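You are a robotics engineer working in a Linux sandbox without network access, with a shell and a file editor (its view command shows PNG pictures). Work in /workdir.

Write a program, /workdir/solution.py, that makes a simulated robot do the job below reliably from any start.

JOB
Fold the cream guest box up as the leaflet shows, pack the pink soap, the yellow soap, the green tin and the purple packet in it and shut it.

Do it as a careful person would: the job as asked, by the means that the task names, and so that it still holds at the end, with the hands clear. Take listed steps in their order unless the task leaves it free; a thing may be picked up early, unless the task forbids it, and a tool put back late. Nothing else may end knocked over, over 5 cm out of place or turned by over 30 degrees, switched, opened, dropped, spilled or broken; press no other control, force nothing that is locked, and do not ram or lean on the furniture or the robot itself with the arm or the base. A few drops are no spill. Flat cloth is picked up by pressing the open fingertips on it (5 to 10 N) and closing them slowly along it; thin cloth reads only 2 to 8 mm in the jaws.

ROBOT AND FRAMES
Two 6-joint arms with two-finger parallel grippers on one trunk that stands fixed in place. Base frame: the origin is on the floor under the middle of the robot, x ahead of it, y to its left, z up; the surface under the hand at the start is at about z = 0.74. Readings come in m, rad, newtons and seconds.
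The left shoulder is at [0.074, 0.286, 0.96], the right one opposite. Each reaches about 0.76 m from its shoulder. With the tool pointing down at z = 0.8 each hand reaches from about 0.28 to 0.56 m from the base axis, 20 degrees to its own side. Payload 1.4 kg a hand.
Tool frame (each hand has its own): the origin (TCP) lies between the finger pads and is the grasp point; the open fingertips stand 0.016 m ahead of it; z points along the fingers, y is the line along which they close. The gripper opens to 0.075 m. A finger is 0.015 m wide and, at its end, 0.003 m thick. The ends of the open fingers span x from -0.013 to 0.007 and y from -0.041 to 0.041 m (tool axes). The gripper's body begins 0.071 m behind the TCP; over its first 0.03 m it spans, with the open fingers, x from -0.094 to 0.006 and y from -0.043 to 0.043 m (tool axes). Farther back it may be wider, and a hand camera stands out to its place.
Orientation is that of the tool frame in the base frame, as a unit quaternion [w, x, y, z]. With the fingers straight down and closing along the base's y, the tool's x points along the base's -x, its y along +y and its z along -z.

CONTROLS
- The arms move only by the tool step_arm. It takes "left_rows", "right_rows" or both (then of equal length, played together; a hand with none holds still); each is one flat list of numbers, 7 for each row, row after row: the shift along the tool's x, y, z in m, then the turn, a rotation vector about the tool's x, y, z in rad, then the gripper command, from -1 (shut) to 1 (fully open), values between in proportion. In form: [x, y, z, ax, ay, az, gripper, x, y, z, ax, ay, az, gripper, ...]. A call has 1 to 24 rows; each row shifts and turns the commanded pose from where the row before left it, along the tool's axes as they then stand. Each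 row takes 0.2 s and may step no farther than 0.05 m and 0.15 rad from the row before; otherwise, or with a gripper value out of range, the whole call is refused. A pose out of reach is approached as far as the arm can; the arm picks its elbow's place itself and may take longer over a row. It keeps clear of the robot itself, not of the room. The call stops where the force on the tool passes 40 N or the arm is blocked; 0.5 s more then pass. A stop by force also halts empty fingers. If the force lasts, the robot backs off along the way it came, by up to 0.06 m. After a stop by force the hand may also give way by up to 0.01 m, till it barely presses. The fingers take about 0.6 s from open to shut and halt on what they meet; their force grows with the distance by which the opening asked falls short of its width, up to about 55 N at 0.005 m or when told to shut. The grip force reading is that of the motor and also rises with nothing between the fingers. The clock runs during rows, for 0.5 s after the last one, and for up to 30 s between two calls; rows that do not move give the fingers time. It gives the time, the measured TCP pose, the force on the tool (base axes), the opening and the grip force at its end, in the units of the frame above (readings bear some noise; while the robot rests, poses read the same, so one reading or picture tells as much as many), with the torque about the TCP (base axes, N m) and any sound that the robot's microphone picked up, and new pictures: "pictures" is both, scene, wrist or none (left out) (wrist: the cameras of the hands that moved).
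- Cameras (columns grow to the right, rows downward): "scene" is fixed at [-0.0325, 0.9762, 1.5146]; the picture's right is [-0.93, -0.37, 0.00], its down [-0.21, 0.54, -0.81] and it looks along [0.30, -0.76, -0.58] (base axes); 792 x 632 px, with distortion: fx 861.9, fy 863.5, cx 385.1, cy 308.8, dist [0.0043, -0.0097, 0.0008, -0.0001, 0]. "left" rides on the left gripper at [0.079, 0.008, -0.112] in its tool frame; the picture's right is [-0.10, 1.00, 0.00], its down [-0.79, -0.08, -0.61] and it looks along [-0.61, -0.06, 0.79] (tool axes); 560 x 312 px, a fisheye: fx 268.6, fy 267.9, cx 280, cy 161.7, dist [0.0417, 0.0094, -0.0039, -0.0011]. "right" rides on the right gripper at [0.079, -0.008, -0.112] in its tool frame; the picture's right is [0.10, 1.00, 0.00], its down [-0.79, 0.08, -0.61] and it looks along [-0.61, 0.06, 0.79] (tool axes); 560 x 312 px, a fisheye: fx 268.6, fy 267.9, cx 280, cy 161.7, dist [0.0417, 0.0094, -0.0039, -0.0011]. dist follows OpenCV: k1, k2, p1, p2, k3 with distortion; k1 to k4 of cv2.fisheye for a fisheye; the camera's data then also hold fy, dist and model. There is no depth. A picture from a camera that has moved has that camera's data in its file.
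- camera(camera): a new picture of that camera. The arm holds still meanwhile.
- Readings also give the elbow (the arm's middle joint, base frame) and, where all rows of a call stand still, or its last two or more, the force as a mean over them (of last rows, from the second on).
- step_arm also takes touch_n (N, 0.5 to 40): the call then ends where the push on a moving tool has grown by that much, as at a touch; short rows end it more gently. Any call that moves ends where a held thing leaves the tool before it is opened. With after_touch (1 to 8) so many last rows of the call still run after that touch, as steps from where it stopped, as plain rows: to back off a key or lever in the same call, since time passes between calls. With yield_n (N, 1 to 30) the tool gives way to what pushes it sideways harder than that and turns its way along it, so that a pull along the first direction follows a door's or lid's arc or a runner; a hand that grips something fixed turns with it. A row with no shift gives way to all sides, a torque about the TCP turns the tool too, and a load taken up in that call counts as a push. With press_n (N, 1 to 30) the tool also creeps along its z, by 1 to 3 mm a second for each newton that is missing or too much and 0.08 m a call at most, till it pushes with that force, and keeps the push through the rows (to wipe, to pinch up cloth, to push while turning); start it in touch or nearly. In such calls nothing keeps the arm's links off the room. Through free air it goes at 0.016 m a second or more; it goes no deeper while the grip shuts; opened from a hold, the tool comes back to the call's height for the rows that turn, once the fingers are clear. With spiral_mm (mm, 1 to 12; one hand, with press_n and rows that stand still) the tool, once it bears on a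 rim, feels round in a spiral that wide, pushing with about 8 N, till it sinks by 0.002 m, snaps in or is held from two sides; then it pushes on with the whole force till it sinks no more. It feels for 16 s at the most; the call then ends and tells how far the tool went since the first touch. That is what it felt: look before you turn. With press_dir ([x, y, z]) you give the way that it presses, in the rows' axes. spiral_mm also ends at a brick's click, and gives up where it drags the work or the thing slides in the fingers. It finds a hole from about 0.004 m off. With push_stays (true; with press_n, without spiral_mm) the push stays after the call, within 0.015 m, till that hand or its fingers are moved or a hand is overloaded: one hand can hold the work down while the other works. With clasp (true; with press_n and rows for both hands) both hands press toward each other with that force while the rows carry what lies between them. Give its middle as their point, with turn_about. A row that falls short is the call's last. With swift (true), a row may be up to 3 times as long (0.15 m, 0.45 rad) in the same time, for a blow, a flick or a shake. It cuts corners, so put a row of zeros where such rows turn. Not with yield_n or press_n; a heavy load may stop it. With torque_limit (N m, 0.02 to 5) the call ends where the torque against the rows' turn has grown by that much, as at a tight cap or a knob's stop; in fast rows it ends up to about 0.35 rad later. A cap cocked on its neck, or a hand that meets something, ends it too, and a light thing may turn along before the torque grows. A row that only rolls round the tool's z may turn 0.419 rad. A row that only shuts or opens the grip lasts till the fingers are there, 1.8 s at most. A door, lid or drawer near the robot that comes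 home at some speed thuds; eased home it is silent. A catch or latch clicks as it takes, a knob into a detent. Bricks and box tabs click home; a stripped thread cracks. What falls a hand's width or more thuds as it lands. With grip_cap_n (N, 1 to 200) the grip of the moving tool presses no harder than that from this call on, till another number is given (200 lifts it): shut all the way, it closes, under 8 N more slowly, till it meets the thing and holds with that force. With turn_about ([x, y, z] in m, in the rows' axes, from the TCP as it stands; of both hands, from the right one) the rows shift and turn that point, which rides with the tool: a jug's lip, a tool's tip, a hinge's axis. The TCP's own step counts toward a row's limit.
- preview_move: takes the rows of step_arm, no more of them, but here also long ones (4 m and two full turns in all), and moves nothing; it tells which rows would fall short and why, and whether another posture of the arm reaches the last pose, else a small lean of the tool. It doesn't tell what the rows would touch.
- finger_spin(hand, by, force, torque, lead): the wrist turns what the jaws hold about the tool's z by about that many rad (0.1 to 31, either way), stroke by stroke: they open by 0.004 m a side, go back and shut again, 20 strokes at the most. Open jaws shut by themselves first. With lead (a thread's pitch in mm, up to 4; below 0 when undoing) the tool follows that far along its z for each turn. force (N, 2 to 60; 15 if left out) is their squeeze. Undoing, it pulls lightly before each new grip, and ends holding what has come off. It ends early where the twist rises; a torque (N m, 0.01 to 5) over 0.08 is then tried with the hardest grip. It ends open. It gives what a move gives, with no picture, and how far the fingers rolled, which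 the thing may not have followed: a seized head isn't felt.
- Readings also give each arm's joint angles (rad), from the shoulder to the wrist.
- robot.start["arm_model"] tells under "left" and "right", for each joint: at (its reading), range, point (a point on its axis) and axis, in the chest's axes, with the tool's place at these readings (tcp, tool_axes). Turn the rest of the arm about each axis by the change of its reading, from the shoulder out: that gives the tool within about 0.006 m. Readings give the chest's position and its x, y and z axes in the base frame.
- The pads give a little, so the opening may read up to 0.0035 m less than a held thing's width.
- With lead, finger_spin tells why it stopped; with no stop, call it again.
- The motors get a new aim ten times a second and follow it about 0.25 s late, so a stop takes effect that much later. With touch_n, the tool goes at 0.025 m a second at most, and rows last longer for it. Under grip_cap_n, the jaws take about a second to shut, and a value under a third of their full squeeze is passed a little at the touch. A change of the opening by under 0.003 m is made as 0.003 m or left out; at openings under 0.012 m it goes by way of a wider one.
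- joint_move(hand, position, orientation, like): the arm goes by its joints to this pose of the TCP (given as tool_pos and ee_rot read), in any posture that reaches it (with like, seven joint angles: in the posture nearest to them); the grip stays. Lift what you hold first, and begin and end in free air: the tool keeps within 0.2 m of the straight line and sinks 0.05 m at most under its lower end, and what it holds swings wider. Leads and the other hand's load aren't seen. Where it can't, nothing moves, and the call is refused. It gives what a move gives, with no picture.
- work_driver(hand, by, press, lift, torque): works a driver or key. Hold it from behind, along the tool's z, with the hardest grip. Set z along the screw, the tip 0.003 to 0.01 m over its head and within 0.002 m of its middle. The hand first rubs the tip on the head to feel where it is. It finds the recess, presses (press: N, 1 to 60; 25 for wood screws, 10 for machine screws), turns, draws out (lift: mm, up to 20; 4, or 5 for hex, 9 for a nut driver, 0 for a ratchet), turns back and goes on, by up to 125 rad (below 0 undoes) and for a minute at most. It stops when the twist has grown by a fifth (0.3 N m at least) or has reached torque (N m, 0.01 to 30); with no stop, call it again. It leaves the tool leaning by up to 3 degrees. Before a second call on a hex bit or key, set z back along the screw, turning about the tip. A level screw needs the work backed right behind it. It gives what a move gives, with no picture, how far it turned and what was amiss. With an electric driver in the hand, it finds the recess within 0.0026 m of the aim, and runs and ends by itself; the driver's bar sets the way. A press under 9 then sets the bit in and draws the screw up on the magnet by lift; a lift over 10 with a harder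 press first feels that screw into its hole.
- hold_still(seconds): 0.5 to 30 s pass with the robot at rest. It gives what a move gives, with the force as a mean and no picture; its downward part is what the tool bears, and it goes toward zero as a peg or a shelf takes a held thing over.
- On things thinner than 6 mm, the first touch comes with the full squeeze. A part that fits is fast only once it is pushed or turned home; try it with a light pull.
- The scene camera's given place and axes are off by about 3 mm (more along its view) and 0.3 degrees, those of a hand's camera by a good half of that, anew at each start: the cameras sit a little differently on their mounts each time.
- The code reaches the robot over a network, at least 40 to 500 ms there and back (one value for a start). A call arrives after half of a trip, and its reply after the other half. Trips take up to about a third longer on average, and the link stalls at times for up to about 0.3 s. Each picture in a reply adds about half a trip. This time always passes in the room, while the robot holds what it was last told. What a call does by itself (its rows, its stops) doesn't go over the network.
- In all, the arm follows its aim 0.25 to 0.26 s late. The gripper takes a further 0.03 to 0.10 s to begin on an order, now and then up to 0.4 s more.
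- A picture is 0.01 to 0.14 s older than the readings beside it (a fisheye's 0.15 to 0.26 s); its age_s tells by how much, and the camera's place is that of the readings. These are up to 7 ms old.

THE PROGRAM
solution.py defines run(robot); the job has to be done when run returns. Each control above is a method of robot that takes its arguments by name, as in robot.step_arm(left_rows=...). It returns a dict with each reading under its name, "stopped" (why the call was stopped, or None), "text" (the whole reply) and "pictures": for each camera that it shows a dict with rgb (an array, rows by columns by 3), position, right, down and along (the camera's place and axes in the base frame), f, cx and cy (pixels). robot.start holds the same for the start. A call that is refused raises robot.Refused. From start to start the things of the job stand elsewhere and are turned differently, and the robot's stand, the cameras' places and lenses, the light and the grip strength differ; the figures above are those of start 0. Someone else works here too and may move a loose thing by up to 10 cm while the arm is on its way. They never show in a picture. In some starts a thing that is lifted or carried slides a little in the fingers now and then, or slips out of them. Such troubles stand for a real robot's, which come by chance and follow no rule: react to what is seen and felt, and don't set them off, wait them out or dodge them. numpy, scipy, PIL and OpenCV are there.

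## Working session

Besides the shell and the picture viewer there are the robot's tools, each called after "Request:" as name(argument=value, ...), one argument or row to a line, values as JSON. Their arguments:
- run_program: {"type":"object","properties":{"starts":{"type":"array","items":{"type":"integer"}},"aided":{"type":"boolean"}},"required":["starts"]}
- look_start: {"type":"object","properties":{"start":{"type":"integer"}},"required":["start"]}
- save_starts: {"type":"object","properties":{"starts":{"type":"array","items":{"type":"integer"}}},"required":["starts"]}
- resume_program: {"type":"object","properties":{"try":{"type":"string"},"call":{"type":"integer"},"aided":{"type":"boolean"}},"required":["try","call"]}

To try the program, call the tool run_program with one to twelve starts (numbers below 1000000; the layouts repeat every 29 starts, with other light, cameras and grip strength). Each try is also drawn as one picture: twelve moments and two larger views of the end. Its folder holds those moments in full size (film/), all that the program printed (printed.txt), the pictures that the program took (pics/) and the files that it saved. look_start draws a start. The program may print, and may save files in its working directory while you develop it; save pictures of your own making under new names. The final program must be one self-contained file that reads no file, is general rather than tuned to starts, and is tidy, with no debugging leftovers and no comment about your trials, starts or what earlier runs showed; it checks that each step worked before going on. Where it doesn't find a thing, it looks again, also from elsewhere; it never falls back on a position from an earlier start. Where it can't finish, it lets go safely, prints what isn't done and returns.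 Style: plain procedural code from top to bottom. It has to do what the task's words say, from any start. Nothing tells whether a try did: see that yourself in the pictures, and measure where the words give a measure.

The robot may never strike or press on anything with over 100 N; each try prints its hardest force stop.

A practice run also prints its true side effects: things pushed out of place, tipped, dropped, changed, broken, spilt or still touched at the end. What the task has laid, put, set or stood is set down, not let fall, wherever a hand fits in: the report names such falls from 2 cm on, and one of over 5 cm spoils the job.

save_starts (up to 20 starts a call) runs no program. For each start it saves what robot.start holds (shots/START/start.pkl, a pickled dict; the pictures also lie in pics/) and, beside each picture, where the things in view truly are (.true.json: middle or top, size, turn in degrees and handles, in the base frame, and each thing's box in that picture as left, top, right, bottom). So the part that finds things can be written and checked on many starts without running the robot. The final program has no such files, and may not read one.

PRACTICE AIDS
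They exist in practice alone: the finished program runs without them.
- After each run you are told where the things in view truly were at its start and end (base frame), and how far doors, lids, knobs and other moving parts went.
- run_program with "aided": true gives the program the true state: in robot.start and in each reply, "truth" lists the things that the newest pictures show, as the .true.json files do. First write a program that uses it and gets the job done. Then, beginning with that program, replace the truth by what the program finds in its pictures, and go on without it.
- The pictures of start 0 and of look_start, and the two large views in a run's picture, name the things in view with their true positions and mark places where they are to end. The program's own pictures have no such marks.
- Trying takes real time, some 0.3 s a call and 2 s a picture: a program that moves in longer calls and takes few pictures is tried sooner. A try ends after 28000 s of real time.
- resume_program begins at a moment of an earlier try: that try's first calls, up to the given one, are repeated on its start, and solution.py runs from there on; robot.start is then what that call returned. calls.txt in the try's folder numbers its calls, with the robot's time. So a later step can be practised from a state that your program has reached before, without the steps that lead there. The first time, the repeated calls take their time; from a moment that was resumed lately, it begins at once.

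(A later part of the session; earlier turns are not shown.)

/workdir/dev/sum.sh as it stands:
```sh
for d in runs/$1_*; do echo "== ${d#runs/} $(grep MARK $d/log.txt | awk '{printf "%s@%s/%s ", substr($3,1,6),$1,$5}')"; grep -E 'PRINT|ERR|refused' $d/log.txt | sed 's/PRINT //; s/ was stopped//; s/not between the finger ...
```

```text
truly, parts that move: cream guest box left side turns from 90 (shut) to 0 (open) degrees: 0 at the start, 0 to 0 on the way, 0 at the end; cream guest box left front ear turns from 90 (shut) to 0 (open) degrees: -0 at the start, -0 to -0 on the way, -0 at the end; cream guest box left back ear turns from 90 (shut) to 0 (open) degrees: 0 at the start, 0 to 0 on the way, 0 at the end; cream guest box front wall turns from 90 (shut) to 0 (open) degrees: -0 at the start, -0 to -0 on the way, -0 at the end; cream guest box wall top turns from 90 (shut) to 0 (open) degrees: -0 at the start, -0 to -0 on the way, -0 at the end; cream guest box left lid wing turns from 90 (shut) to 0 (open) degrees: 0 at the start, 0 to 0 on the way, 0 at the end; cream guest box back wall turns from 90 (shut) to 0 (open) degrees: -0 at the start, -0 to -0 on the way, -0 at the end; cream guest box inner wall turns from 90 (shut) to 0 (open) degrees: 0 at the start, 0 to 0 on the way, 0 at the end

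start 167: the program ran to its end; ended at 45 s after 20 calls; force stops 0; side effects: none; picture: runs/071_start167/film.png
truly, at the start (base frame, m): cream guest box middle [0.539, 0.202, 0.741], turned 34.0 degrees; pink soap middle [0.568, -0.05, 0.756], turned -154.0 degrees; cream guest box inside top [0.538, 0.203, 0.743], turned 34.0 degrees; yellow soap middle [0.493, -0.087, 0.756], turned -154.0 degrees; green tin middle [0.602, -0.118, 0.755], turned -154.0 degrees; purple packet middle [0.526, -0.155, 0.756], turned -154.0 degrees; cream guest box left back ear middle [0.403, 0.212, 0.741], turned to 0.0 degrees (shut 90.0, open 0.0); cream guest box left side middle [0.451, 0.142, 0.741], turned to 0.0 degrees (shut 90.0, open 0.0); cream guest box left lid wing middle [0.363, 0.287, 0.741], turned to 0.0 degrees (shut 90.0, open 0.0); muddy handkerchief middle [0.148, -0.582, 0.761], its own corners [[0.267, -0.502, 0.761], [0.074, -0.462, 0.761], [0.033, -0.657, 0.761], [0.226, -0.696, 0.761]], 100% lying open; cream guest box left front ear middle [0.501, 0.07, 0.741], turned to -0.0 degrees (shut 90.0, open 0.0); cream guest box back wall middle [0.49, 0.273, 0.741], turned to -0.0 degrees (shut 90.0, open 0.0); cream guest box lid middle [0.444, 0.34, 0.741], turned to 0.0 degrees (shut 90.0, open 0.0); damp guest towel middle [0.502, -0.621, 0.775], its own corners [[0.594, -0.591, 0.763], [0.494, -0.536, 0.763], [0.344, -0.714, 0.763], [0.599, -0.728, 0.764]], 49% lying open; cream guest box lid flap middle [0.4, 0.403, 0.741], turned to 0.0 degrees (shut 90.0, open 0.0); cream guest box front wall middle [0.587, 0.131, 0.741], turned to -0.0 degrees (shut 90.0, open 0.0)
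truly, at the end (base frame, m): cream guest box middle [0.539, 0.202, 0.741], turned 34.0 degrees; pink soap middle [0.568, -0.05, 0.756], turned -154.0 degrees; cream guest box inside top [0.538, 0.203, 0.743], turned 34.0 degrees; yellow soap middle [0.493, -0.087, 0.756], turned -154.0 degrees; green tin middle [0.602, -0.118, 0.755], turned -154.0 degrees; purple packet middle [0.526, -0.155, 0.756], turned -154.0 degrees; cream guest box lid middle [0.444, 0.34, 0.741], turned to 0.0 degrees (shut 90.0, open 0.0); cream guest box back wall middle [0.49, 0.273, 0.741], turned to -0.0 degrees (shut 90.0, open 0.0); cream guest box left lid wing middle [0.363, 0.287, 0.741], turned to 0.0 degrees (shut 90.0, open 0.0); cream guest box left back ear middle [0.403, 0.212, 0.741], turned to 0.0 degrees (shut 90.0, open 0.0); cream guest box lid flap middle [0.4, 0.403, 0.741], turned to 0.0 degrees (shut 90.0, open 0.0); cream guest box right lid wing middle [0.522, 0.396, 0.741], turned to 0.0 degrees (shut 90.0, open 0.0); cream guest box right back ear middle [0.577, 0.332, 0.741], turned to 0.0 degrees (shut 90.0, open 0.0); cream guest box left side middle [0.451, 0.142, 0.741], turned to 0.0 degrees (shut 90.0, open 0.0); cream guest box right side middle [0.626, 0.262, 0.741], turned to 0.0 degrees (shut 90.0, open 0.0); cream guest box front wall middle [0.587, 0.131, 0.741], turned to -0.0 degrees (shut 90.0, open 0.0)
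truly, parts that move: cream guest box left back ear turns from 90 (shut) to 0 (open) degrees: 0 at the start, 0 to 0 on the way, 0 at the end; cream guest box left side turns from 90 (shut) to 0 (open) degrees: 0 at the start, 0 to 0 on the way, 0 at the end; cream guest box left lid wing turns from 90 (shut) to 0 (open) degrees: 0 at the start, 0 to 0 on the way, 0 at the end; cream guest box left front ear turns from 90 (shut) to 0 (open) degrees: -0 at the start, -0 to -0 on the way, -0 at the end; cream guest box back wall turns from 90 (shut) to 0 (open) degrees: -0 at the start, -0 to -0 on the way, -0 at the end; cream guest box lid turns from 90 (shut) to 0 (open) degrees: 0 at the start, 0 to 0 on the way, 0 at the end; cream guest box lid flap turns from 90 (shut) to 0 (open) degrees: 0 at the start, 0 to 0 on the way, 0 at the end; cream guest box front wall turns from 90 (shut) to 0 (open) degrees: -0 at the start, -0 to -0 on the way, -0 at the end

start 169: the program ran to its end; ended at 33 s after 20 calls; force stops 0; side effects: none; picture: runs/071_start169/film.png
truly, at the start (base frame, m): cream guest box middle [0.401, 0.2, 0.741], turned 27.0 degrees; pink soap middle [0.499, -0.138, 0.756], turned 137.0 degrees; cream guest box inside top [0.4, 0.202, 0.743], turned 27.0 degrees; yellow soap middle [0.437, -0.081, 0.756], turned 137.0 degrees; green tin middle [0.447, -0.193, 0.755], turned 137.0 degrees; purple packet middle [0.385, -0.136, 0.756], turned 137.0 degrees; cream guest box left side middle [0.306, 0.152, 0.741], turned to 0.0 degrees (shut 90.0, open 0.0); cream guest box left front ear middle [0.347, 0.074, 0.741], turned to -0.0 degrees (shut 90.0, open 0.0); cherry wood tray middle [0.442, -0.137, 0.746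], turned 137.0 degrees; cream guest box left back ear middle [0.268, 0.228, 0.741], turned to 0.0 degrees (shut 90.0, open 0.0); cream guest box front wall middle [0.44, 0.124, 0.741], turned to -0.0 degrees (shut 90.0, open 0.0); cream guest box wall top middle [0.451, 0.103, 0.741], turned to -0.0 degrees (shut 90.0, open 0.0); cream guest box inner wall middle [0.461, 0.083, 0.741], turned to 0.0 degrees (shut 90.0, open 0.0); cream guest box back wall middle [0.361, 0.277, 0.741], turned to -0.0 degrees (shut 90.0, open 0.0); cream guest box left lid wing middle [0.238, 0.307, 0.741], turned to 0.0 degrees (shut 90.0, open 0.0); cream guest box lid middle [0.324, 0.349, 0.741], turned to 0.0 degrees (shut 90.0, open 0.0)
truly, at the end (base frame, m): cream guest box middle [0.401, 0.2, 0.741], turned 27.0 degrees; pink soap middle [0.499, -0.138, 0.756], turned 137.0 degrees; cream guest box inside top [0.4, 0.202, 0.743], turned 27.0 degrees; yellow soap middle [0.437, -0.081, 0.756], turned 137.0 degrees; green tin middle [0.447, -0.193, 0.755], turned 137.0 degrees; purple packet middle [0.385, -0.136, 0.756], turned 137.0 degrees; cream guest box back wall middle [0.361, 0.277, 0.741], turned to -0.0 degrees (shut 90.0, open 0.0); cream guest box lid middle [0.324, 0.349, 0.741], turned to 0.0 degrees (shut 90.0, open 0.0); cream guest box right back ear middle [0.456, 0.325, 0.741], turned to 0.0 degrees (shut 90.0, open 0.0); cream guest box right lid wing middle [0.409, 0.395, 0.741], turned to 0.0 degrees (shut 90.0, open 0.0); cream guest box right side middle [0.495, 0.249, 0.741], turned to 0.0 degrees (shut 90.0, open 0.0); cream guest box left back ear middle [0.268, 0.228, 0.741], turned to 0.0 degrees (shut 90.0, open 0.0); cream guest box lid flap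 middle [0.289, 0.417, 0.741], turned to 0.0 degrees (shut 90.0, open 0.0); cream guest box left lid wing middle [0.238, 0.307, 0.741], turned to 0.0 degrees (shut 90.0, open 0.0); cream guest box left side middle [0.306, 0.152, 0.741], turned to 0.0 degrees (shut 90.0, open 0.0); cream guest box front wall middle [0.44, 0.124, 0.741], turned to -0.0 degrees (shut 90.0, open 0.0)
truly, parts that move: cream guest box left side turns from 90 (shut) to 0 (open) degrees: 0 at the start, 0 to 0 on the way, 0 at the end; cream guest box left front ear turns from 90 (shut) to 0 (open) degrees: -0 at the start, -0 to -0 on the way, -0 at the end; cream guest box left back ear turns from 90 (shut) to 0 (open) degrees: 0 at the start, 0 to 0 on the way, 0 at the end; cream guest box front wall turns from 90 (shut) to 0 (open) degrees: -0 at the start, -0 to -0 on the way, -0 at the end; cream guest box wall top turns from 90 (shut) to 0 (open) degrees: -0 at the start, -0 to -0 on the way, -0 at the end; cream guest box inner wall turns from 90 (shut) to 0 (open) degrees: 0 at the start, 0 to 0 on the way, 0 at the end; cream guest box back wall turns from 90 (shut) to 0 (open) degrees: -0 at the start, -0 to -0 on the way, -0 at the end; cream guest box left lid wing turns from 90 (shut) to 0 (open) degrees: 0 at the start, 0 to 0 on the way, 0 at the end

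start 170: the program ran to its end; ended at 36 s after 20 calls; force stops 0; side effects: none; picture: runs/071_start170/film.png
truly, at the start (base frame, m): cream guest box middle [0.477, 0.159, 0.741], turned -62.0 degrees; pink soap middle [0.549, -0.231, 0.756], turned 69.0 degrees; cream guest box inside top [0.479, 0.16, 0.743], turned -62.0 degrees; yellow soap middle [0.58, -0.152, 0.756], turned 69.0 degrees; green tin middle [0.478, -0.203, 0.755], turned 69.0 degrees; purple packet middle [0.509, -0.125, 0.756], turned 69.0 degrees; cream guest box inner wall middle [0.361, 0.096, 0.741], turned to 0.0 degrees (shut 90.0, open 0.0); cream guest box wall top middle [0.381, 0.107, 0.741], turned to -0.0 degrees (shut 90.0, open 0.0); muddy handkerchief middle [0.147, -0.632, 0.761], its own corners [[0.267, -0.552, 0.761], [0.074, -0.512, 0.761], [0.033, -0.707, 0.761], [0.226, -0.747, 0.761]], 100% lying open; cream guest box front wall middle [0.401, 0.118, 0.741], turned to -0.0 degrees (shut 90.0, open 0.0); cream guest box left front ear middle [0.35, 0.21, 0.741], turned to -0.0 degrees (shut 90.0, open 0.0); cream guest box right front ear middle [0.451, 0.024, 0.741], turned to -0.0 degrees (shut 90.0, open 0.0); cream guest box left side middle [0.427, 0.252, 0.741], turned to 0.0 degrees (shut 90.0, open 0.0); cream guest box right side middle [0.528, 0.065, 0.741], turned to 0.0 degrees (shut 90.0, open 0.0); damp guest towel middle [0.502, -0.672, 0.775], its own corners [[0.593, -0.641, 0.763], [0.494, -0.586, 0.763], [0.344, -0.764, 0.763], [0.599, -0.778, 0.764]], 49% lying open; cream guest box back wall middle [0.553, 0.2, 0.741], turned to -0.0 degrees (shut 90.0, open 0.0)
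truly, at the end (base frame, m): cream guest box middle [0.477, 0.159, 0.741], turned -62.0 degrees; pink soap middle [0.549, -0.231, 0.756], turned 69.0 degrees; cream guest box inside top [0.479, 0.16, 0.743], turned -62.0 degrees; yellow soap middle [0.58, -0.152, 0.756], turned 69.0 degrees; green tin middle [0.478, -0.203, 0.755], turned 69.0 degrees; purple packet middle [0.509, -0.125, 0.756], turned 69.0 degrees; cream guest box left side middle [0.427, 0.252, 0.741], turned to 0.0 degrees (shut 90.0, open 0.0); cream guest box left back ear middle [0.502, 0.292, 0.741], turned to 0.0 degrees (shut 90.0, open 0.0); cream guest box left front ear middle [0.35, 0.21, 0.741], turned to -0.0 degrees (shut 90.0, open 0.0); cream guest box back wall middle [0.553, 0.2, 0.741], turned to -0.0 degrees (shut 90.0, open 0.0); cream guest box front wall middle [0.401, 0.118, 0.741], turned to -0.0 degrees (shut 90.0, open 0.0); cream guest box wall top middle [0.381, 0.107, 0.741], turned to -0.0 degrees (shut 90.0, open 0.0); cream guest box left lid wing middle [0.58, 0.324, 0.741], turned to 0.0 degrees (shut 90.0, open 0.0); cream guest box inner wall middle [0.361, 0.096, 0.741], turned to 0.0 degrees (shut 90.0, open 0.0); cream guest box lid middle [0.624, 0.238, 0.741], turned to 0.0 degrees (shut 90.0, open 0.0); cream guest box right side middle [0.528, 0.065, 0.741], turned to 0.0 degrees (shut 90.0, open 0.0)
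truly, parts that move: cream guest box inner wall turns from 90 (shut) to 0 (open) degrees: 0 at the start, 0 to 0 on the way, 0 at the end; cream guest box wall top turns from 90 (shut) to 0 (open) degrees: -0 at the start, -0 to -0 on the way, -0 at the end; cream guest box front wall turns from 90 (shut) to 0 (open) degrees: -0 at the start, -0 to -0 on the way, -0 at the end; cream guest box left front ear turns from 90 (shut) to 0 (open) degrees: -0 at the start, -0 to -0 on the way, -0 at the end; cream guest box right front ear turns from 90 (shut) to 0 (open) degrees: -0 at the start, -0 to -0 on the way, -0 at the end; cream guest box left side turns from 90 (shut) to 0 (open) degrees: 0 at the start, 0 to 0 on the way, 0 at the end; cream guest box right side turns from 90 (shut) to 0 (open) degrees: 0 at the start, 0 to 0 on the way, 0 at the end; cream guest box back wall turns from 90 (shut) to 0 (open) degrees: -0 at the start, -0 to -0 on the way, -0 at the end

start 171: the program ran to its end; ended at 35 s after 20 calls; force stops 0; side effects: none; picture: runs/071_start171/film.png
truly, at the start (base frame, m): cream guest box middle [0.461, 0.06, 0.741], turned 4.0 degrees; pink soap middle [0.365, -0.309, 0.756], turned 40.0 degrees; cream guest box inside top [0.46, 0.061, 0.743], turned 4.0 degrees; yellow soap middle [0.429, -0.255, 0.756], turned 40.0 degrees; green tin middle [0.316, -0.251, 0.755], turned 40.0 degrees; purple packet middle [0.38, -0.197, 0.756], turned 40.0 degrees; cherry wood tray middle [0.372, -0.253, 0.746], turned 40.0 degrees; cream guest box left side middle [0.355, 0.053, 0.741], turned to 0.0 degrees (shut 90.0, open 0.0); cream guest box left back ear middle [0.349, 0.138, 0.741], turned to 0.0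 degrees (shut 90.0, open 0.0); cream guest box left front ear middle [0.361, -0.035, 0.741], turned to -0.0 degrees (shut 90.0, open 0.0); cream guest box left lid wing middle [0.353, 0.223, 0.741], turned to 0.0 degrees (shut 90.0, open 0.0); cream guest box back wall middle [0.455, 0.146, 0.741], turned to -0.0 degrees (shut 90.0, open 0.0); cream guest box front wall middle [0.466, -0.026, 0.741], turned to -0.0 degrees (shut 90.0, open 0.0); cream guest box wall top middle [0.468, -0.049, 0.741], turned to -0.0 degrees (shut 90.0, open 0.0); cream guest box inner wall middle [0.469, -0.072, 0.741], turned to 0.0 degrees (shut 90.0, open 0.0); cream guest box lid middle [0.45, 0.227, 0.741], turned to 0.0 degrees (shut 90.0, open 0.0)
truly, at the end (base frame, m): cream guest box middle [0.461, 0.06, 0.741], turned 4.0 degrees; pink soap middle [0.365, -0.309, 0.756], turned 40.0 degrees; cream guest box inside top [0.46, 0.061, 0.743], turned 4.0 degrees; yellow soap middle [0.429, -0.255, 0.756], turned 40.0 degrees; green tin middle [0.316, -0.251, 0.755], turned 40.0 degrees; purple packet middle [0.38, -0.197, 0.756], turned 40.0 degrees; cream guest box back wall middle [0.455, 0.146, 0.741], turned to -0.0 degrees (shut 90.0, open 0.0); cream guest box lid middle [0.45, 0.227, 0.741], turned to 0.0 degrees (shut 90.0, open 0.0); cream guest box left lid wing middle [0.353, 0.223, 0.741], turned to 0.0 degrees (shut 90.0, open 0.0); cream guest box left back ear middle [0.349, 0.138, 0.741], turned to 0.0 degrees (shut 90.0, open 0.0); cream guest box right lid wing middle [0.546, 0.236, 0.741], turned to 0.0 degrees (shut 90.0, open 0.0); cream guest box right back ear middle [0.561, 0.152, 0.741], turned to 0.0 degrees (shut 90.0, open 0.0); cream guest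 box lid flap middle [0.444, 0.303, 0.741], turned to 0.0 degrees (shut 90.0, open 0.0); cream guest box left side middle [0.355, 0.053, 0.741], turned to 0.0 degrees (shut 90.0, open 0.0); cream guest box right side middle [0.567, 0.067, 0.741], turned to 0.0 degrees (shut 90.0, open 0.0); cherry wood tray middle [0.372, -0.253, 0.746], turned 40.0 degrees
truly, parts that move: cream guest box left side turns from 90 (shut) to 0 (open) degrees: 0 at the start, 0 to 0 on the way, 0 at the end; cream guest box left back ear turns from 90 (shut) to 0 (open) degrees: 0 at the start, 0 to 0 on the way, 0 at the end; cream guest box left front ear turns from 90 (shut) to 0 (open) degrees: -0 at the start, -0 to -0 on the way, -0 at the end; cream guest box left lid wing turns from 90 (shut) to 0 (open) degrees: 0 at the start, 0 to 0 on the way, 0 at the end; cream guest box back wall turns from 90 (shut) to 0 (open) degrees: -0 at the start, -0 to -0 on the way, -0 at the end; cream guest box front wall turns from 90 (shut) to 0 (open) degrees: -0 at the start, -0 to -0 on the way, -0 at the end; cream guest box wall top turns from 90 (shut) to 0 (open) degrees: -0 at the start, -0 to -0 on the way, -0 at the end; cream guest box inner wall turns from 90 (shut) to 0 (open) degrees: 0 at the start, 0 to 0 on the way, 0 at the end

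start 172: the program ran to its end; ended at 40 s after 20 calls; force stops 0; side effects: none; picture: runs/071_start172/film.png
truly, at the start (base frame, m): cream guest box middle [0.426, 0.121, 0.741], turned -33.0 degrees; pink soap middle [0.355, -0.293, 0.756], turned 27.0 degrees; cream guest box inside top [0.427, 0.123, 0.743], turned -33.0 degrees; yellow soap middle [0.43, -0.256, 0.756], turned 27.0 degrees; green tin middle [0.321, -0.225, 0.755], turned 27.0 degrees; purple packet middle [0.396, -0.188, 0.756], turned 27.0 degrees; cream guest box left front ear middle [0.289, 0.107, 0.741], turned to -0.0 degrees (shut 90.0, open 0.0); cream guest box inner wall middle [0.353, 0.011, 0.741], turned to 0.0 degrees (shut 90.0, open 0.0); cream guest box wall top middle [0.366, 0.03, 0.741], turned to -0.0 degrees (shut 90.0, open 0.0); cream guest box front wall middle [0.378, 0.049, 0.741], turned to -0.0 degrees (shut 90.0, open 0.0); cherry wood tray middle [0.376, -0.241, 0.746], turned 27.0 degrees; cream guest box left side middle [0.337, 0.18, 0.741], turned to 0.0 degrees (shut 90.0, open 0.0); cream guest box right front ear middle [0.466, -0.01, 0.741], turned to -0.0 degrees (shut 90.0, open 0.0); cream guest box left back ear middle [0.384, 0.251, 0.741], turned to 0.0 degrees (shut 90.0, open 0.0); cream guest box right side middle [0.514, 0.063, 0.741], turned to 0.0 degrees (shut 90.0, open 0.0); cream guest box back wall middle [0.473, 0.193, 0.741], turned to -0.0 degrees (shut 90.0, open 0.0)
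truly, at the end (base frame, m): cream guest box middle [0.426, 0.121, 0.741], turned -33.0 degrees; pink soap middle [0.355, -0.293, 0.756], turned 27.0 degrees; cream guest box inside top [0.427, 0.123, 0.743], turned -33.0 degrees; yellow soap middle [0.43, -0.256, 0.756], turned 27.0 degrees; green tin middle [0.321, -0.225, 0.755], turned 27.0 degrees; purple packet middle [0.396, -0.188, 0.756], turned 27.0 degrees; cream guest box left back ear middle [0.384, 0.251, 0.741], turned to 0.0 degrees (shut 90.0, open 0.0); cream guest box back wall middle [0.473, 0.193, 0.741], turned to -0.0 degrees (shut 90.0, open 0.0); cream guest box left lid wing middle [0.438, 0.316, 0.741], turned to 0.0 degrees (shut 90.0, open 0.0); cream guest box left side middle [0.337, 0.18, 0.741], turned to 0.0 degrees (shut 90.0, open 0.0); cream guest box lid middle [0.517, 0.261, 0.741], turned to 0.0 degrees (shut 90.0, open 0.0); cream guest box right back ear middle [0.561, 0.135, 0.741], turned to 0.0 degrees (shut 90.0, open 0.0); cream guest box lid flap middle [0.56, 0.325, 0.741], turned to 0.0 degrees (shut 90.0, open 0.0); cream guest box left front ear middle [0.289, 0.107, 0.741], turned to -0.0 degrees (shut 90.0, open 0.0); cream guest box front wall middle [0.378, 0.049, 0.741], turned to -0.0 degrees (shut 90.0, open 0.0); cream guest box right lid wing middle [0.599, 0.21, 0.741], turned to 0.0 degrees (shut 90.0, open 0.0)
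truly, parts that move: cream guest box left front ear turns from 90 (shut) to 0 (open) degrees: -0 at the start, -0 to -0 on the way, -0 at the end; cream guest box inner wall turns from 90 (shut) to 0 (open) degrees: 0 at the start, 0 to 0 on the way, 0 at the end; cream guest box wall top turns from 90 (shut) to 0 (open) degrees: -0 at the start, -0 to -0 on the way, -0 at the end; cream guest box front wall turns from 90 (shut) to 0 (open) degrees: -0 at the start, -0 to -0 on the way, -0 at the end; cream guest box left side turns from 90 (shut) to 0 (open) degrees: 0 at the start, 0 to 0 on the way, 0 at the end; cream guest box right front ear turns from 90 (shut) to 0 (open) degrees: -0 at the start, -0 to -0 on the way, -0 at the end; cream guest box left back ear turns from 90 (shut) to 0 (open) degrees: 0 at the start, 0 to 0 on the way, 0 at the end; cream guest box right side turns from 90 (shut) to 0 (open) degrees: 0 at the start, 0 to 0 on the way, 0 at the end

start 173: the program ran to its end; ended at 34 s after 20 calls; force stops 0; side effects: none; picture: runs/071_start173/film.png
truly, at the start (base frame, m): cream guest box middle [0.433, 0.158, 0.741], turned -20.0 degrees; pink soap middle [0.253, -0.054, 0.756], turned -88.0 degrees; cream guest box inside top [0.434, 0.16, 0.743], turned -20.0 degrees; yellow soap middle [0.256, -0.138, 0.756], turned -88.0 degrees; green tin middle [0.329, -0.051, 0.755], turned -88.0 degrees; purple packet middle [0.332, -0.135, 0.756], turned -88.0 degrees; cream guest box left side middle [0.333, 0.193, 0.741], turned to 0.0 degrees (shut 90.0, open 0.0); cream guest box left front ear middle [0.304, 0.111, 0.741], turned to -0.0 degrees (shut 90.0, open 0.0); cream guest box left back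 ear middle [0.362, 0.274, 0.741], turned to 0.0 degrees (shut 90.0, open 0.0); cream guest box front wall middle [0.404, 0.077, 0.741], turned to -0.0 degrees (shut 90.0, open 0.0); cream guest box back wall middle [0.462, 0.239, 0.741], turned to -0.0 degrees (shut 90.0, open 0.0); cream guest box wall top middle [0.397, 0.055, 0.741], turned to -0.0 degrees (shut 90.0, open 0.0); cream guest box inner wall middle [0.389, 0.034, 0.741], turned to 0.0 degrees (shut 90.0, open 0.0); cherry wood tray middle [0.292, -0.094, 0.746], turned -88.0 degrees; cream guest box left lid wing middle [0.399, 0.35, 0.741], turned to 0.0 degrees (shut 90.0, open 0.0); cream guest box right side middle [0.533, 0.122, 0.741], turned to 0.0 degrees (shut 90.0, open 0.0)
truly, at the end (base frame, m): cream guest box middle [0.433, 0.158, 0.741], turned -20.0 degrees; pink soap middle [0.253, -0.054, 0.756], turned -88.0 degrees; cream guest box inside top [0.434, 0.16, 0.743], turned -20.0 degrees; yellow soap middle [0.256, -0.138, 0.756], turned -88.0 degrees; green tin middle [0.329, -0.051, 0.755], turned -88.0 degrees; purple packet middle [0.332, -0.135, 0.756], turned -88.0 degrees; cream guest box back wall middle [0.462, 0.239, 0.741], turned to -0.0 degrees (shut 90.0, open 0.0); cream guest box lid middle [0.489, 0.316, 0.741], turned to 0.0 degrees (shut 90.0, open 0.0); cream guest box left back ear middle [0.362, 0.274, 0.741], turned to 0.0 degrees (shut 90.0, open 0.0); cream guest box left lid wing middle [0.399, 0.35, 0.741], turned to 0.0 degrees (shut 90.0, open 0.0); cream guest box left side middle [0.333, 0.193, 0.741], turned to 0.0 degrees (shut 90.0, open 0.0); cream guest box right back ear middle [0.562, 0.203, 0.741], turned to 0.0 degrees (shut 90.0, open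 0.0); cream guest box lid flap middle [0.515, 0.388, 0.741], turned to 0.0 degrees (shut 90.0, open 0.0); cream guest box right lid wing middle [0.581, 0.286, 0.741], turned to 0.0 degrees (shut 90.0, open 0.0); cream guest box right side middle [0.533, 0.122, 0.741], turned to 0.0 degrees (shut 90.0, open 0.0); cream guest box front wall middle [0.404, 0.077, 0.741], turned to -0.0 degrees (shut 90.0, open 0.0)
truly, parts that move: cream guest box left side turns from 90 (shut) to 0 (open) degrees: 0 at the start, 0 to 0 on the way, 0 at the end; cream guest box left front ear turns from 90 (shut) to 0 (open) degrees: -0 at the start, -0 to -0 on the way, -0 at the end; cream guest box left back ear turns from 90 (shut) to 0 (open) degrees: 0 at the start, 0 to 0 on the way, 0 at the end; cream guest box front wall turns from 90 (shut) to 0 (open) degrees: -0 at the start, -0 to -0 on the way, -0 at the end; cream guest box back wall turns from 90 (shut) to 0 (open) degrees: -0 at the start, -0 to -0 on the way, -0 at the end; cream guest box wall top turns from 90 (shut) to 0 (open) degrees: -0 at the start, -0 to -0 on the way, -0 at the end; cream guest box inner wall turns from 90 (shut) to 0 (open) degrees: 0 at the start, 0 to 0 on the way, 0 at the end; cream guest box left lid wing turns from 90 (shut) to 0 (open) degrees: 0 at the start, 0 to 0 on the way, 0 at the end
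```

```bash
cd /workdir; ls runs | tail -15; sh dev/sum.sh 071 200 8 | head -40; tail -30 runs/071_start154/log.txt | cut -c1-250
```

```text
069_start136
069_start139
070_start128
071_start154
071_start155
071_start156
071_start162
071_start163
071_start166
071_start167
071_start169
071_start170
071_start171
071_start172
071_start173
== 071_start154 
      1 34 ERR TypeError("fit_box() got an unexpected keyword argument 'as_expected'") [('look', 830), ('look', 2183), ('calibrate', 955), ('calibrate', 2193), ('place_blank', 1423), ('attempt', 2083), ('fold
== 071_start155 
      1 35 ERR TypeError("fit_box() got an unexpected keyword argument 'as_expected'") [('look', 830), ('look', 2183), ('calibrate', 955), ('calibrate', 2193), ('place_blank', 1423), ('attempt', 2083), ('fold
== 071_start156 
      1 38 ERR TypeError("fit_box() got an unexpected keyword argument 'as_expected'") [('look', 830), ('look', 2183), ('calibrate', 955), ('calibrate', 2193), ('place_blank', 1423), ('attempt', 2083), ('fold
== 071_start162 
      1 37 ERR TypeError("fit_box() got an unexpected keyword argument 'as_expected'") [('look', 830), ('look', 2183), ('calibrate', 955), ('calibrate', 2193), ('place_blank', 1423), ('attempt', 2083), ('fold
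== 071_start163 
      1 34 ERR TypeError("fit_box() got an unexpected keyword argument 'as_expected'") [('look', 830), ('look', 2183), ('calibrate', 955), ('calibrate', 2193), ('place_blank', 1423), ('attempt', 2083), ('fold
== 071_start166 
      1 34 ERR TypeError("fit_box() got an unexpected keyword argument 'as_expected'") [('look', 830), ('look', 2183), ('calibrate', 955), ('calibrate', 2193), ('place_blank', 1423), ('attempt', 2083), ('fold
== 071_start167 
      1 41 ERR TypeError("fit_box() got an unexpected keyword argument 'as_expected'") [('look', 830), ('look', 2183), ('calibrate', 955), ('calibrate', 2193), ('place_blank', 1423), ('attempt', 2083), ('fold
== 071_start169 
      1 32 ERR TypeError("fit_box() got an unexpected keyword argument 'as_expected'") [('look', 830), ('look', 2183), ('calibrate', 955), ('calibrate', 2193), ('place_blank', 1423), ('attempt', 2083), ('fold
== 071_start170 
      1 35 ERR TypeError("fit_box() got an unexpected keyword argument 'as_expected'") [('look', 830), ('look', 2183), ('calibrate', 955), ('calibrate', 2193), ('place_blank', 1423), ('attempt', 2083), ('fold
== 071_start171 
      1 34 ERR TypeError("fit_box() got an unexpected keyword argument 'as_expected'") [('look', 830), ('look', 2183), ('calibrate', 955), ('calibrate', 2193), ('place_blank', 1423), ('attempt', 2083), ('fold
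== 071_start172 
      1 38 ERR TypeError("fit_box() got an unexpected keyword argument 'as_expected'") [('look', 830), ('look', 2183), ('calibrate', 955), ('calibrate', 2193), ('place_blank', 1423), ('attempt', 2083), ('fold
== 071_start173 
      1 33 ERR TypeError("fit_box() got an unexpected keyword argument 'as_expected'") [('look', 830), ('look', 2183), ('calibrate', 955), ('calibrate', 2193), ('place_blank', 1423), ('attempt', 2083), ('fold
34 LOOK1 521,105,77 e-5.5,1.3,-0.3 
34 ERR TypeError("fit_box() got an unexpected keyword argument 'as_expected'") [('look', 830), ('look', 2183), ('calibrate', 955), ('calibrate', 2193), ('place_blank', 1423), ('attempt', 2083), ('fold_box', 2091), ('run', 2114), ('run', 2230)]
34 END cpu 6 
```

```bash
cd /workdir; grep -n "def fit_box\|as_expected" solution.py src/*.py dev/hook.py; cat dev/hook.py | cut -c1-200
```

```text
solution.py:801:def fit_box(views, choices, reach, step, yaw_reach, as_expected=False):
solution.py:805:    unsure = [] if as_expected else loose
solution.py:830:        fit = fit_box(views, choices, 24, 3, 12, as_expected=lid_total() > 140)     # the lid then hides the rest
solution.py:2177:def fit_box(*a):
src/40_box.py:220:def fit_box(views, choices, reach, step, yaw_reach, as_expected=False):
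src/40_box.py:224:    unsure = [] if as_expected else loose
src/40_box.py:249:        fit = fit_box(views, choices, 24, 3, 12, as_expected=lid_total() > 140)     # the lid then hides the rest
dev/hook.py:55:def fit_box(*a):


# ======================= practice hooks (not part of the final program) =======================
import pickle, sys, time, os, traceback
np.set_printoptions(precision=1, suppress=True, linewidth=200)
D = dict(T={}, old={}, gauge=None, n=0, fresh=set())
SHORT = {'left side': 'LS', 'right side': 'RS', 'left front ear': 'lfe', 'right front ear': 'rfe', 'left back ear': 'lbe', 'right back ear': 'rbe', 'front wall': 'FW', 'wall top': 'WT', 'inner wall': 
def log(*a):
    with open('log.txt', 'a') as f: f.write(' '.join(map(str, (f"{job.reading['time_s']:.0f}",) + a)) + '\n')
def print(*a): log('PRINT', *a)
def note(r):
    for t in r.get('truth', []): n = t['name'].replace('cream guest box ', ''); D['T'][n] = t; D['fresh'].add(n)
def fmt(v, n=0): return ','.join(f'{x:.{n}f}' for x in v)
def true_pose():
    b = D['T'].get('cream guest box')
    if not b: return None
    t = np.r_[np.array(b['centre'][:2]) * 1e3, b['yaw']]
    if D['gauge'] is None: return t
    e0, t0 = D['gauge']; return np.r_[from_box(into_box([t[0], t[1], 0], t0), e0)[:2], t[2] - t0[2] + e0[2]]
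def pose_err():
    t = true_pose()
    return np.zeros(3) if t is None else np.r_[into_box([t[0], t[1], 0], box.pose)[:2], wrapped(t[2] - box.pose[2])]
def changed():
    out = []
    for k, v in SHORT.items():
        if k in D['T'] and abs(D['T'][k]['now'] - D['old'].get(k, 0)) > 1.4: D['old'][k] = D['T'][k]['now']; out.append(f"{v}={D['old'][k]:.0f}")
    return ' '.join(out)
class Spy:
    def __init__(s, r): s.r = r; s.start = r.start; s.Refused = getattr(r, 'Refused', KeyError); s.calls = 0; note(r.start)
    def __getattr__(s, name):
        def call(**k):
            try: r = getattr(s.r, name)(**k)
            except s.Refused as e: log('   !! refused', name, str(e)[:150]); raise
            note(r); s.calls += 1
            if name in ('step_arm', 'joint_move'):
                extra = [l.replace('out of reach, approached as far as the arm can', 'OOR')[:160] for l in r['text'].split('\n') if l and not l.startswith(('time_s', 'left_', 'right_', 'chest', 'stops
                if extra: log('   !!', name[0], [e.replace('; the commanded pose is now the measured one', '') for e in extra])
            return r
        return call
_move_together = move_together
def move_together(paths, **k):
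    _move_together(paths, **k)
    f = sys._getframe(1)
    if f.f_code.co_name == 'move': f = f.f_back
    if f.f_code.co_name in ('travel', 'rise'):
        for h in paths:
            with open('track.txt', 'a') as o: o.write(f"{h[0] == 'r':d} " + ' '.join(f'{x:.4f}' for x in np.r_[job.reading['time_s'], arms[h].q, arms[h].heading, link_angles(h, *read_pose(h)) - arms[h
        return
    e = pose_err(); r = job.reading
    log('.', f.f_code.co_name[:9], *[f"{h[0]}:{fmt(measured_tip(h), 1)} F{fmt(np.array(r[h + '_wrist_force']) @ rot_z(box.pose[2]))} g{read_gap(h):.1f}/{r[h + '_gripper_force']:.0f}" for h in paths], 
_take_view = take_view; VIEWS = []
def take_view(c):
    v = _take_view(c); VIEWS.append({k: x for k, x in v.items() if k != 'edges'}); del VIEWS[:-4]; return v
_fit_box = fit_box
def fit_box(*a):
    r = _fit_box(*a); D['q'] = D.get('q', '') + f'{r.found:.0f}/{r.share:.2f}/{min(r.lead, 99):.0f} '; return r
_look = look
def look(hand, *choices):
    loose = [k for s in choices for k in s[0]]
    before = box.pose.copy(), dict(box.folds); D['fresh'] = set(); D['q'] = ''
    try: _look(hand, *choices)
    finally:
        D['n'] += 1; T = {k: D['T'][k]['now'] for k in SHORT if k in D['fresh']}
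        pickle.dump(dict(views=VIEWS[-3:], before=before, loose=choices, after=(box.pose, box.folds), true=(true_pose(), T), known={k: D['T'][k]['now'] for k in SHORT if k in D['T']}), open(f"look{D['
        log(f"LOOK{D['n']}", fmt(box.pose), 'e' + fmt(pose_err(), 1), D['q'], *[f"{SHORT[k]}={box.folds[k]:.0f}" + (f"({T[k]:.0f})" if k in T else '') for k in SHORT if k in loose or k in T and abs(T[
_fit_arm = fit_arm
def fit_arm(h, s):
    r = _fit_arm(h, s); D['cal' + h] = f"{h[0]} n{len(s)} res{r:.2f}"; return r
_calibrate = calibrate
def calibrate(n):
    _calibrate(n); D['gauge'] = None; t = true_pose()
    if t is not None: D['gauge'] = box.pose.copy(), t
    log('CAL', D.get('calleft'), D.get('calright'), *[fmt(arms[h].errors[11:14], 1) for h in HANDS])
_survey_table = survey_table
def survey_table():
    _survey_table(); pickle.dump((VIEWS, box.pose, room.clearance), open('survey.pkl', 'wb')); log('SURVEY', room.near_edge, room.far_side.min())
_choose_first_side = choose_first_side
def choose_first_side():
    r = _choose_first_side(); log('PLAN', fmt(box.pose), '->', fmt(r[0]), r[1].name, r[1].heading, 'work', fmt(room.work_place)); return r
_find_in_view = find_in_view
def find_in_view(v, name):
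    r = _find_in_view(v, name); t = D['T'].get(name); D['m'] = D.get('m', 0) + 1; e = ''
    if t and r and D['gauge']: e = 'e' + fmt(from_box(into_box(np.array(t['centre']) * 1e3 - TABLE, D['gauge'][1]), D['gauge'][0]) - r[0] * [1, 1, 0]) + f" yaw{r[1]}({t['yaw']:.0f}) tilt{t.get('tilt')
    pickle.dump(({k: x for k, x in v.items() if k != 'edges'}, name, r, t), open(f"find{D['m']:02d}.pkl", 'wb'))
    log(f"FIND{D['m']}", name[:4], r and fmt(into_box(r[0], box.pose)[:2]), e); return r
def mark(name):
    pickle.dump((arms, box, room, D, {k: v for k, v in vars(job).items() if k not in ('robot', 'reading')}), open(f'state_{name}.pkl', 'wb')); log('MARK', name, 'call', job.robot.calls)
def restore(folder, name):
    a, b, r, d, j = pickle.load(open(f'/workdir/runs/{folder}/state_{name}.pkl', 'rb'))
    for h in HANDS: vars(arms[h]).update(vars(a[h]))
    vars(box).update(vars(b)); vars(room).update(vars(r)); D.update(d); vars(job).update(j)
    job.robot.calls = int([l for l in open(f'/workdir/runs/{folder}/log.txt') if f'MARK {name} ' in l][0].split()[-1])
def _marked(f):
    def g(*a): mark(f.__name__); return f(*a)
    g.__name__ = f.__name__
    return g
for _n in ('fold_side', 'fold_ears', 'fold_front', 'fold_wing', 'fold_lid', 'pack_things', 'shut_lid', 'lock_front', 'tuck_flap'):
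    if _n in globals(): globals()[_n] = _marked(globals()[_n])
def prepare(robot):
    if robot.start.get('time_s', 1) == 0 and 'arm_model' in robot.start: return set_up(robot)
    job.robot, job.reading = robot, robot.start
    if 'left_tool_pos' not in robot.start: job.reading = robot.hold_still(seconds=.5)
_run = globals().get('run')
def run(robot):
    robot = Spy(robot)
    try:
        if "main" in globals() and robot.start.get('time_s', 1) != 0: prepare(robot); main()
        else: _run(robot)
    except Exception: log('ERR', repr(sys.exc_info()[1]), [(f.name, f.lineno) for f in traceback.extract_tb(sys.exc_info()[2])][::-1])
    log('END cpu', round(time.process_time()), changed())
def auto_restore():
    import glob
    best = []
    for f in glob.glob('/workdir/runs/*/log.txt'):
        if f.split('/')[-2] < '067' or os.path.dirname(f) == os.getcwd(): continue
        seen = set()
        for l in open(f).readlines()[::-1]:
            w = l.split()
            if len(w) > 2 and w[1] == 'MARK' and w[2] not in seen:
                seen.add(w[2]); p = os.path.dirname(f) + f'/state_{w[2]}.pkl'
                if abs(float(w[0]) - job.robot.start['time_s']) < 25 and os.path.exists(p):
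                    a = pickle.load(open(p, 'rb'))[0]
                    best.append((abs(float(w[0]) - job.robot.start['time_s']) + sum(np.linalg.norm(a[h].command[0] - read_pose(h)[0]) for h in HANDS) / 20, f.split('/')[-2], w[2], int(w[-1])))
    _, folder, name, calls = min(best); restore(folder, name); job.robot.calls = calls; log('RESUMED', folder, name); return name
```

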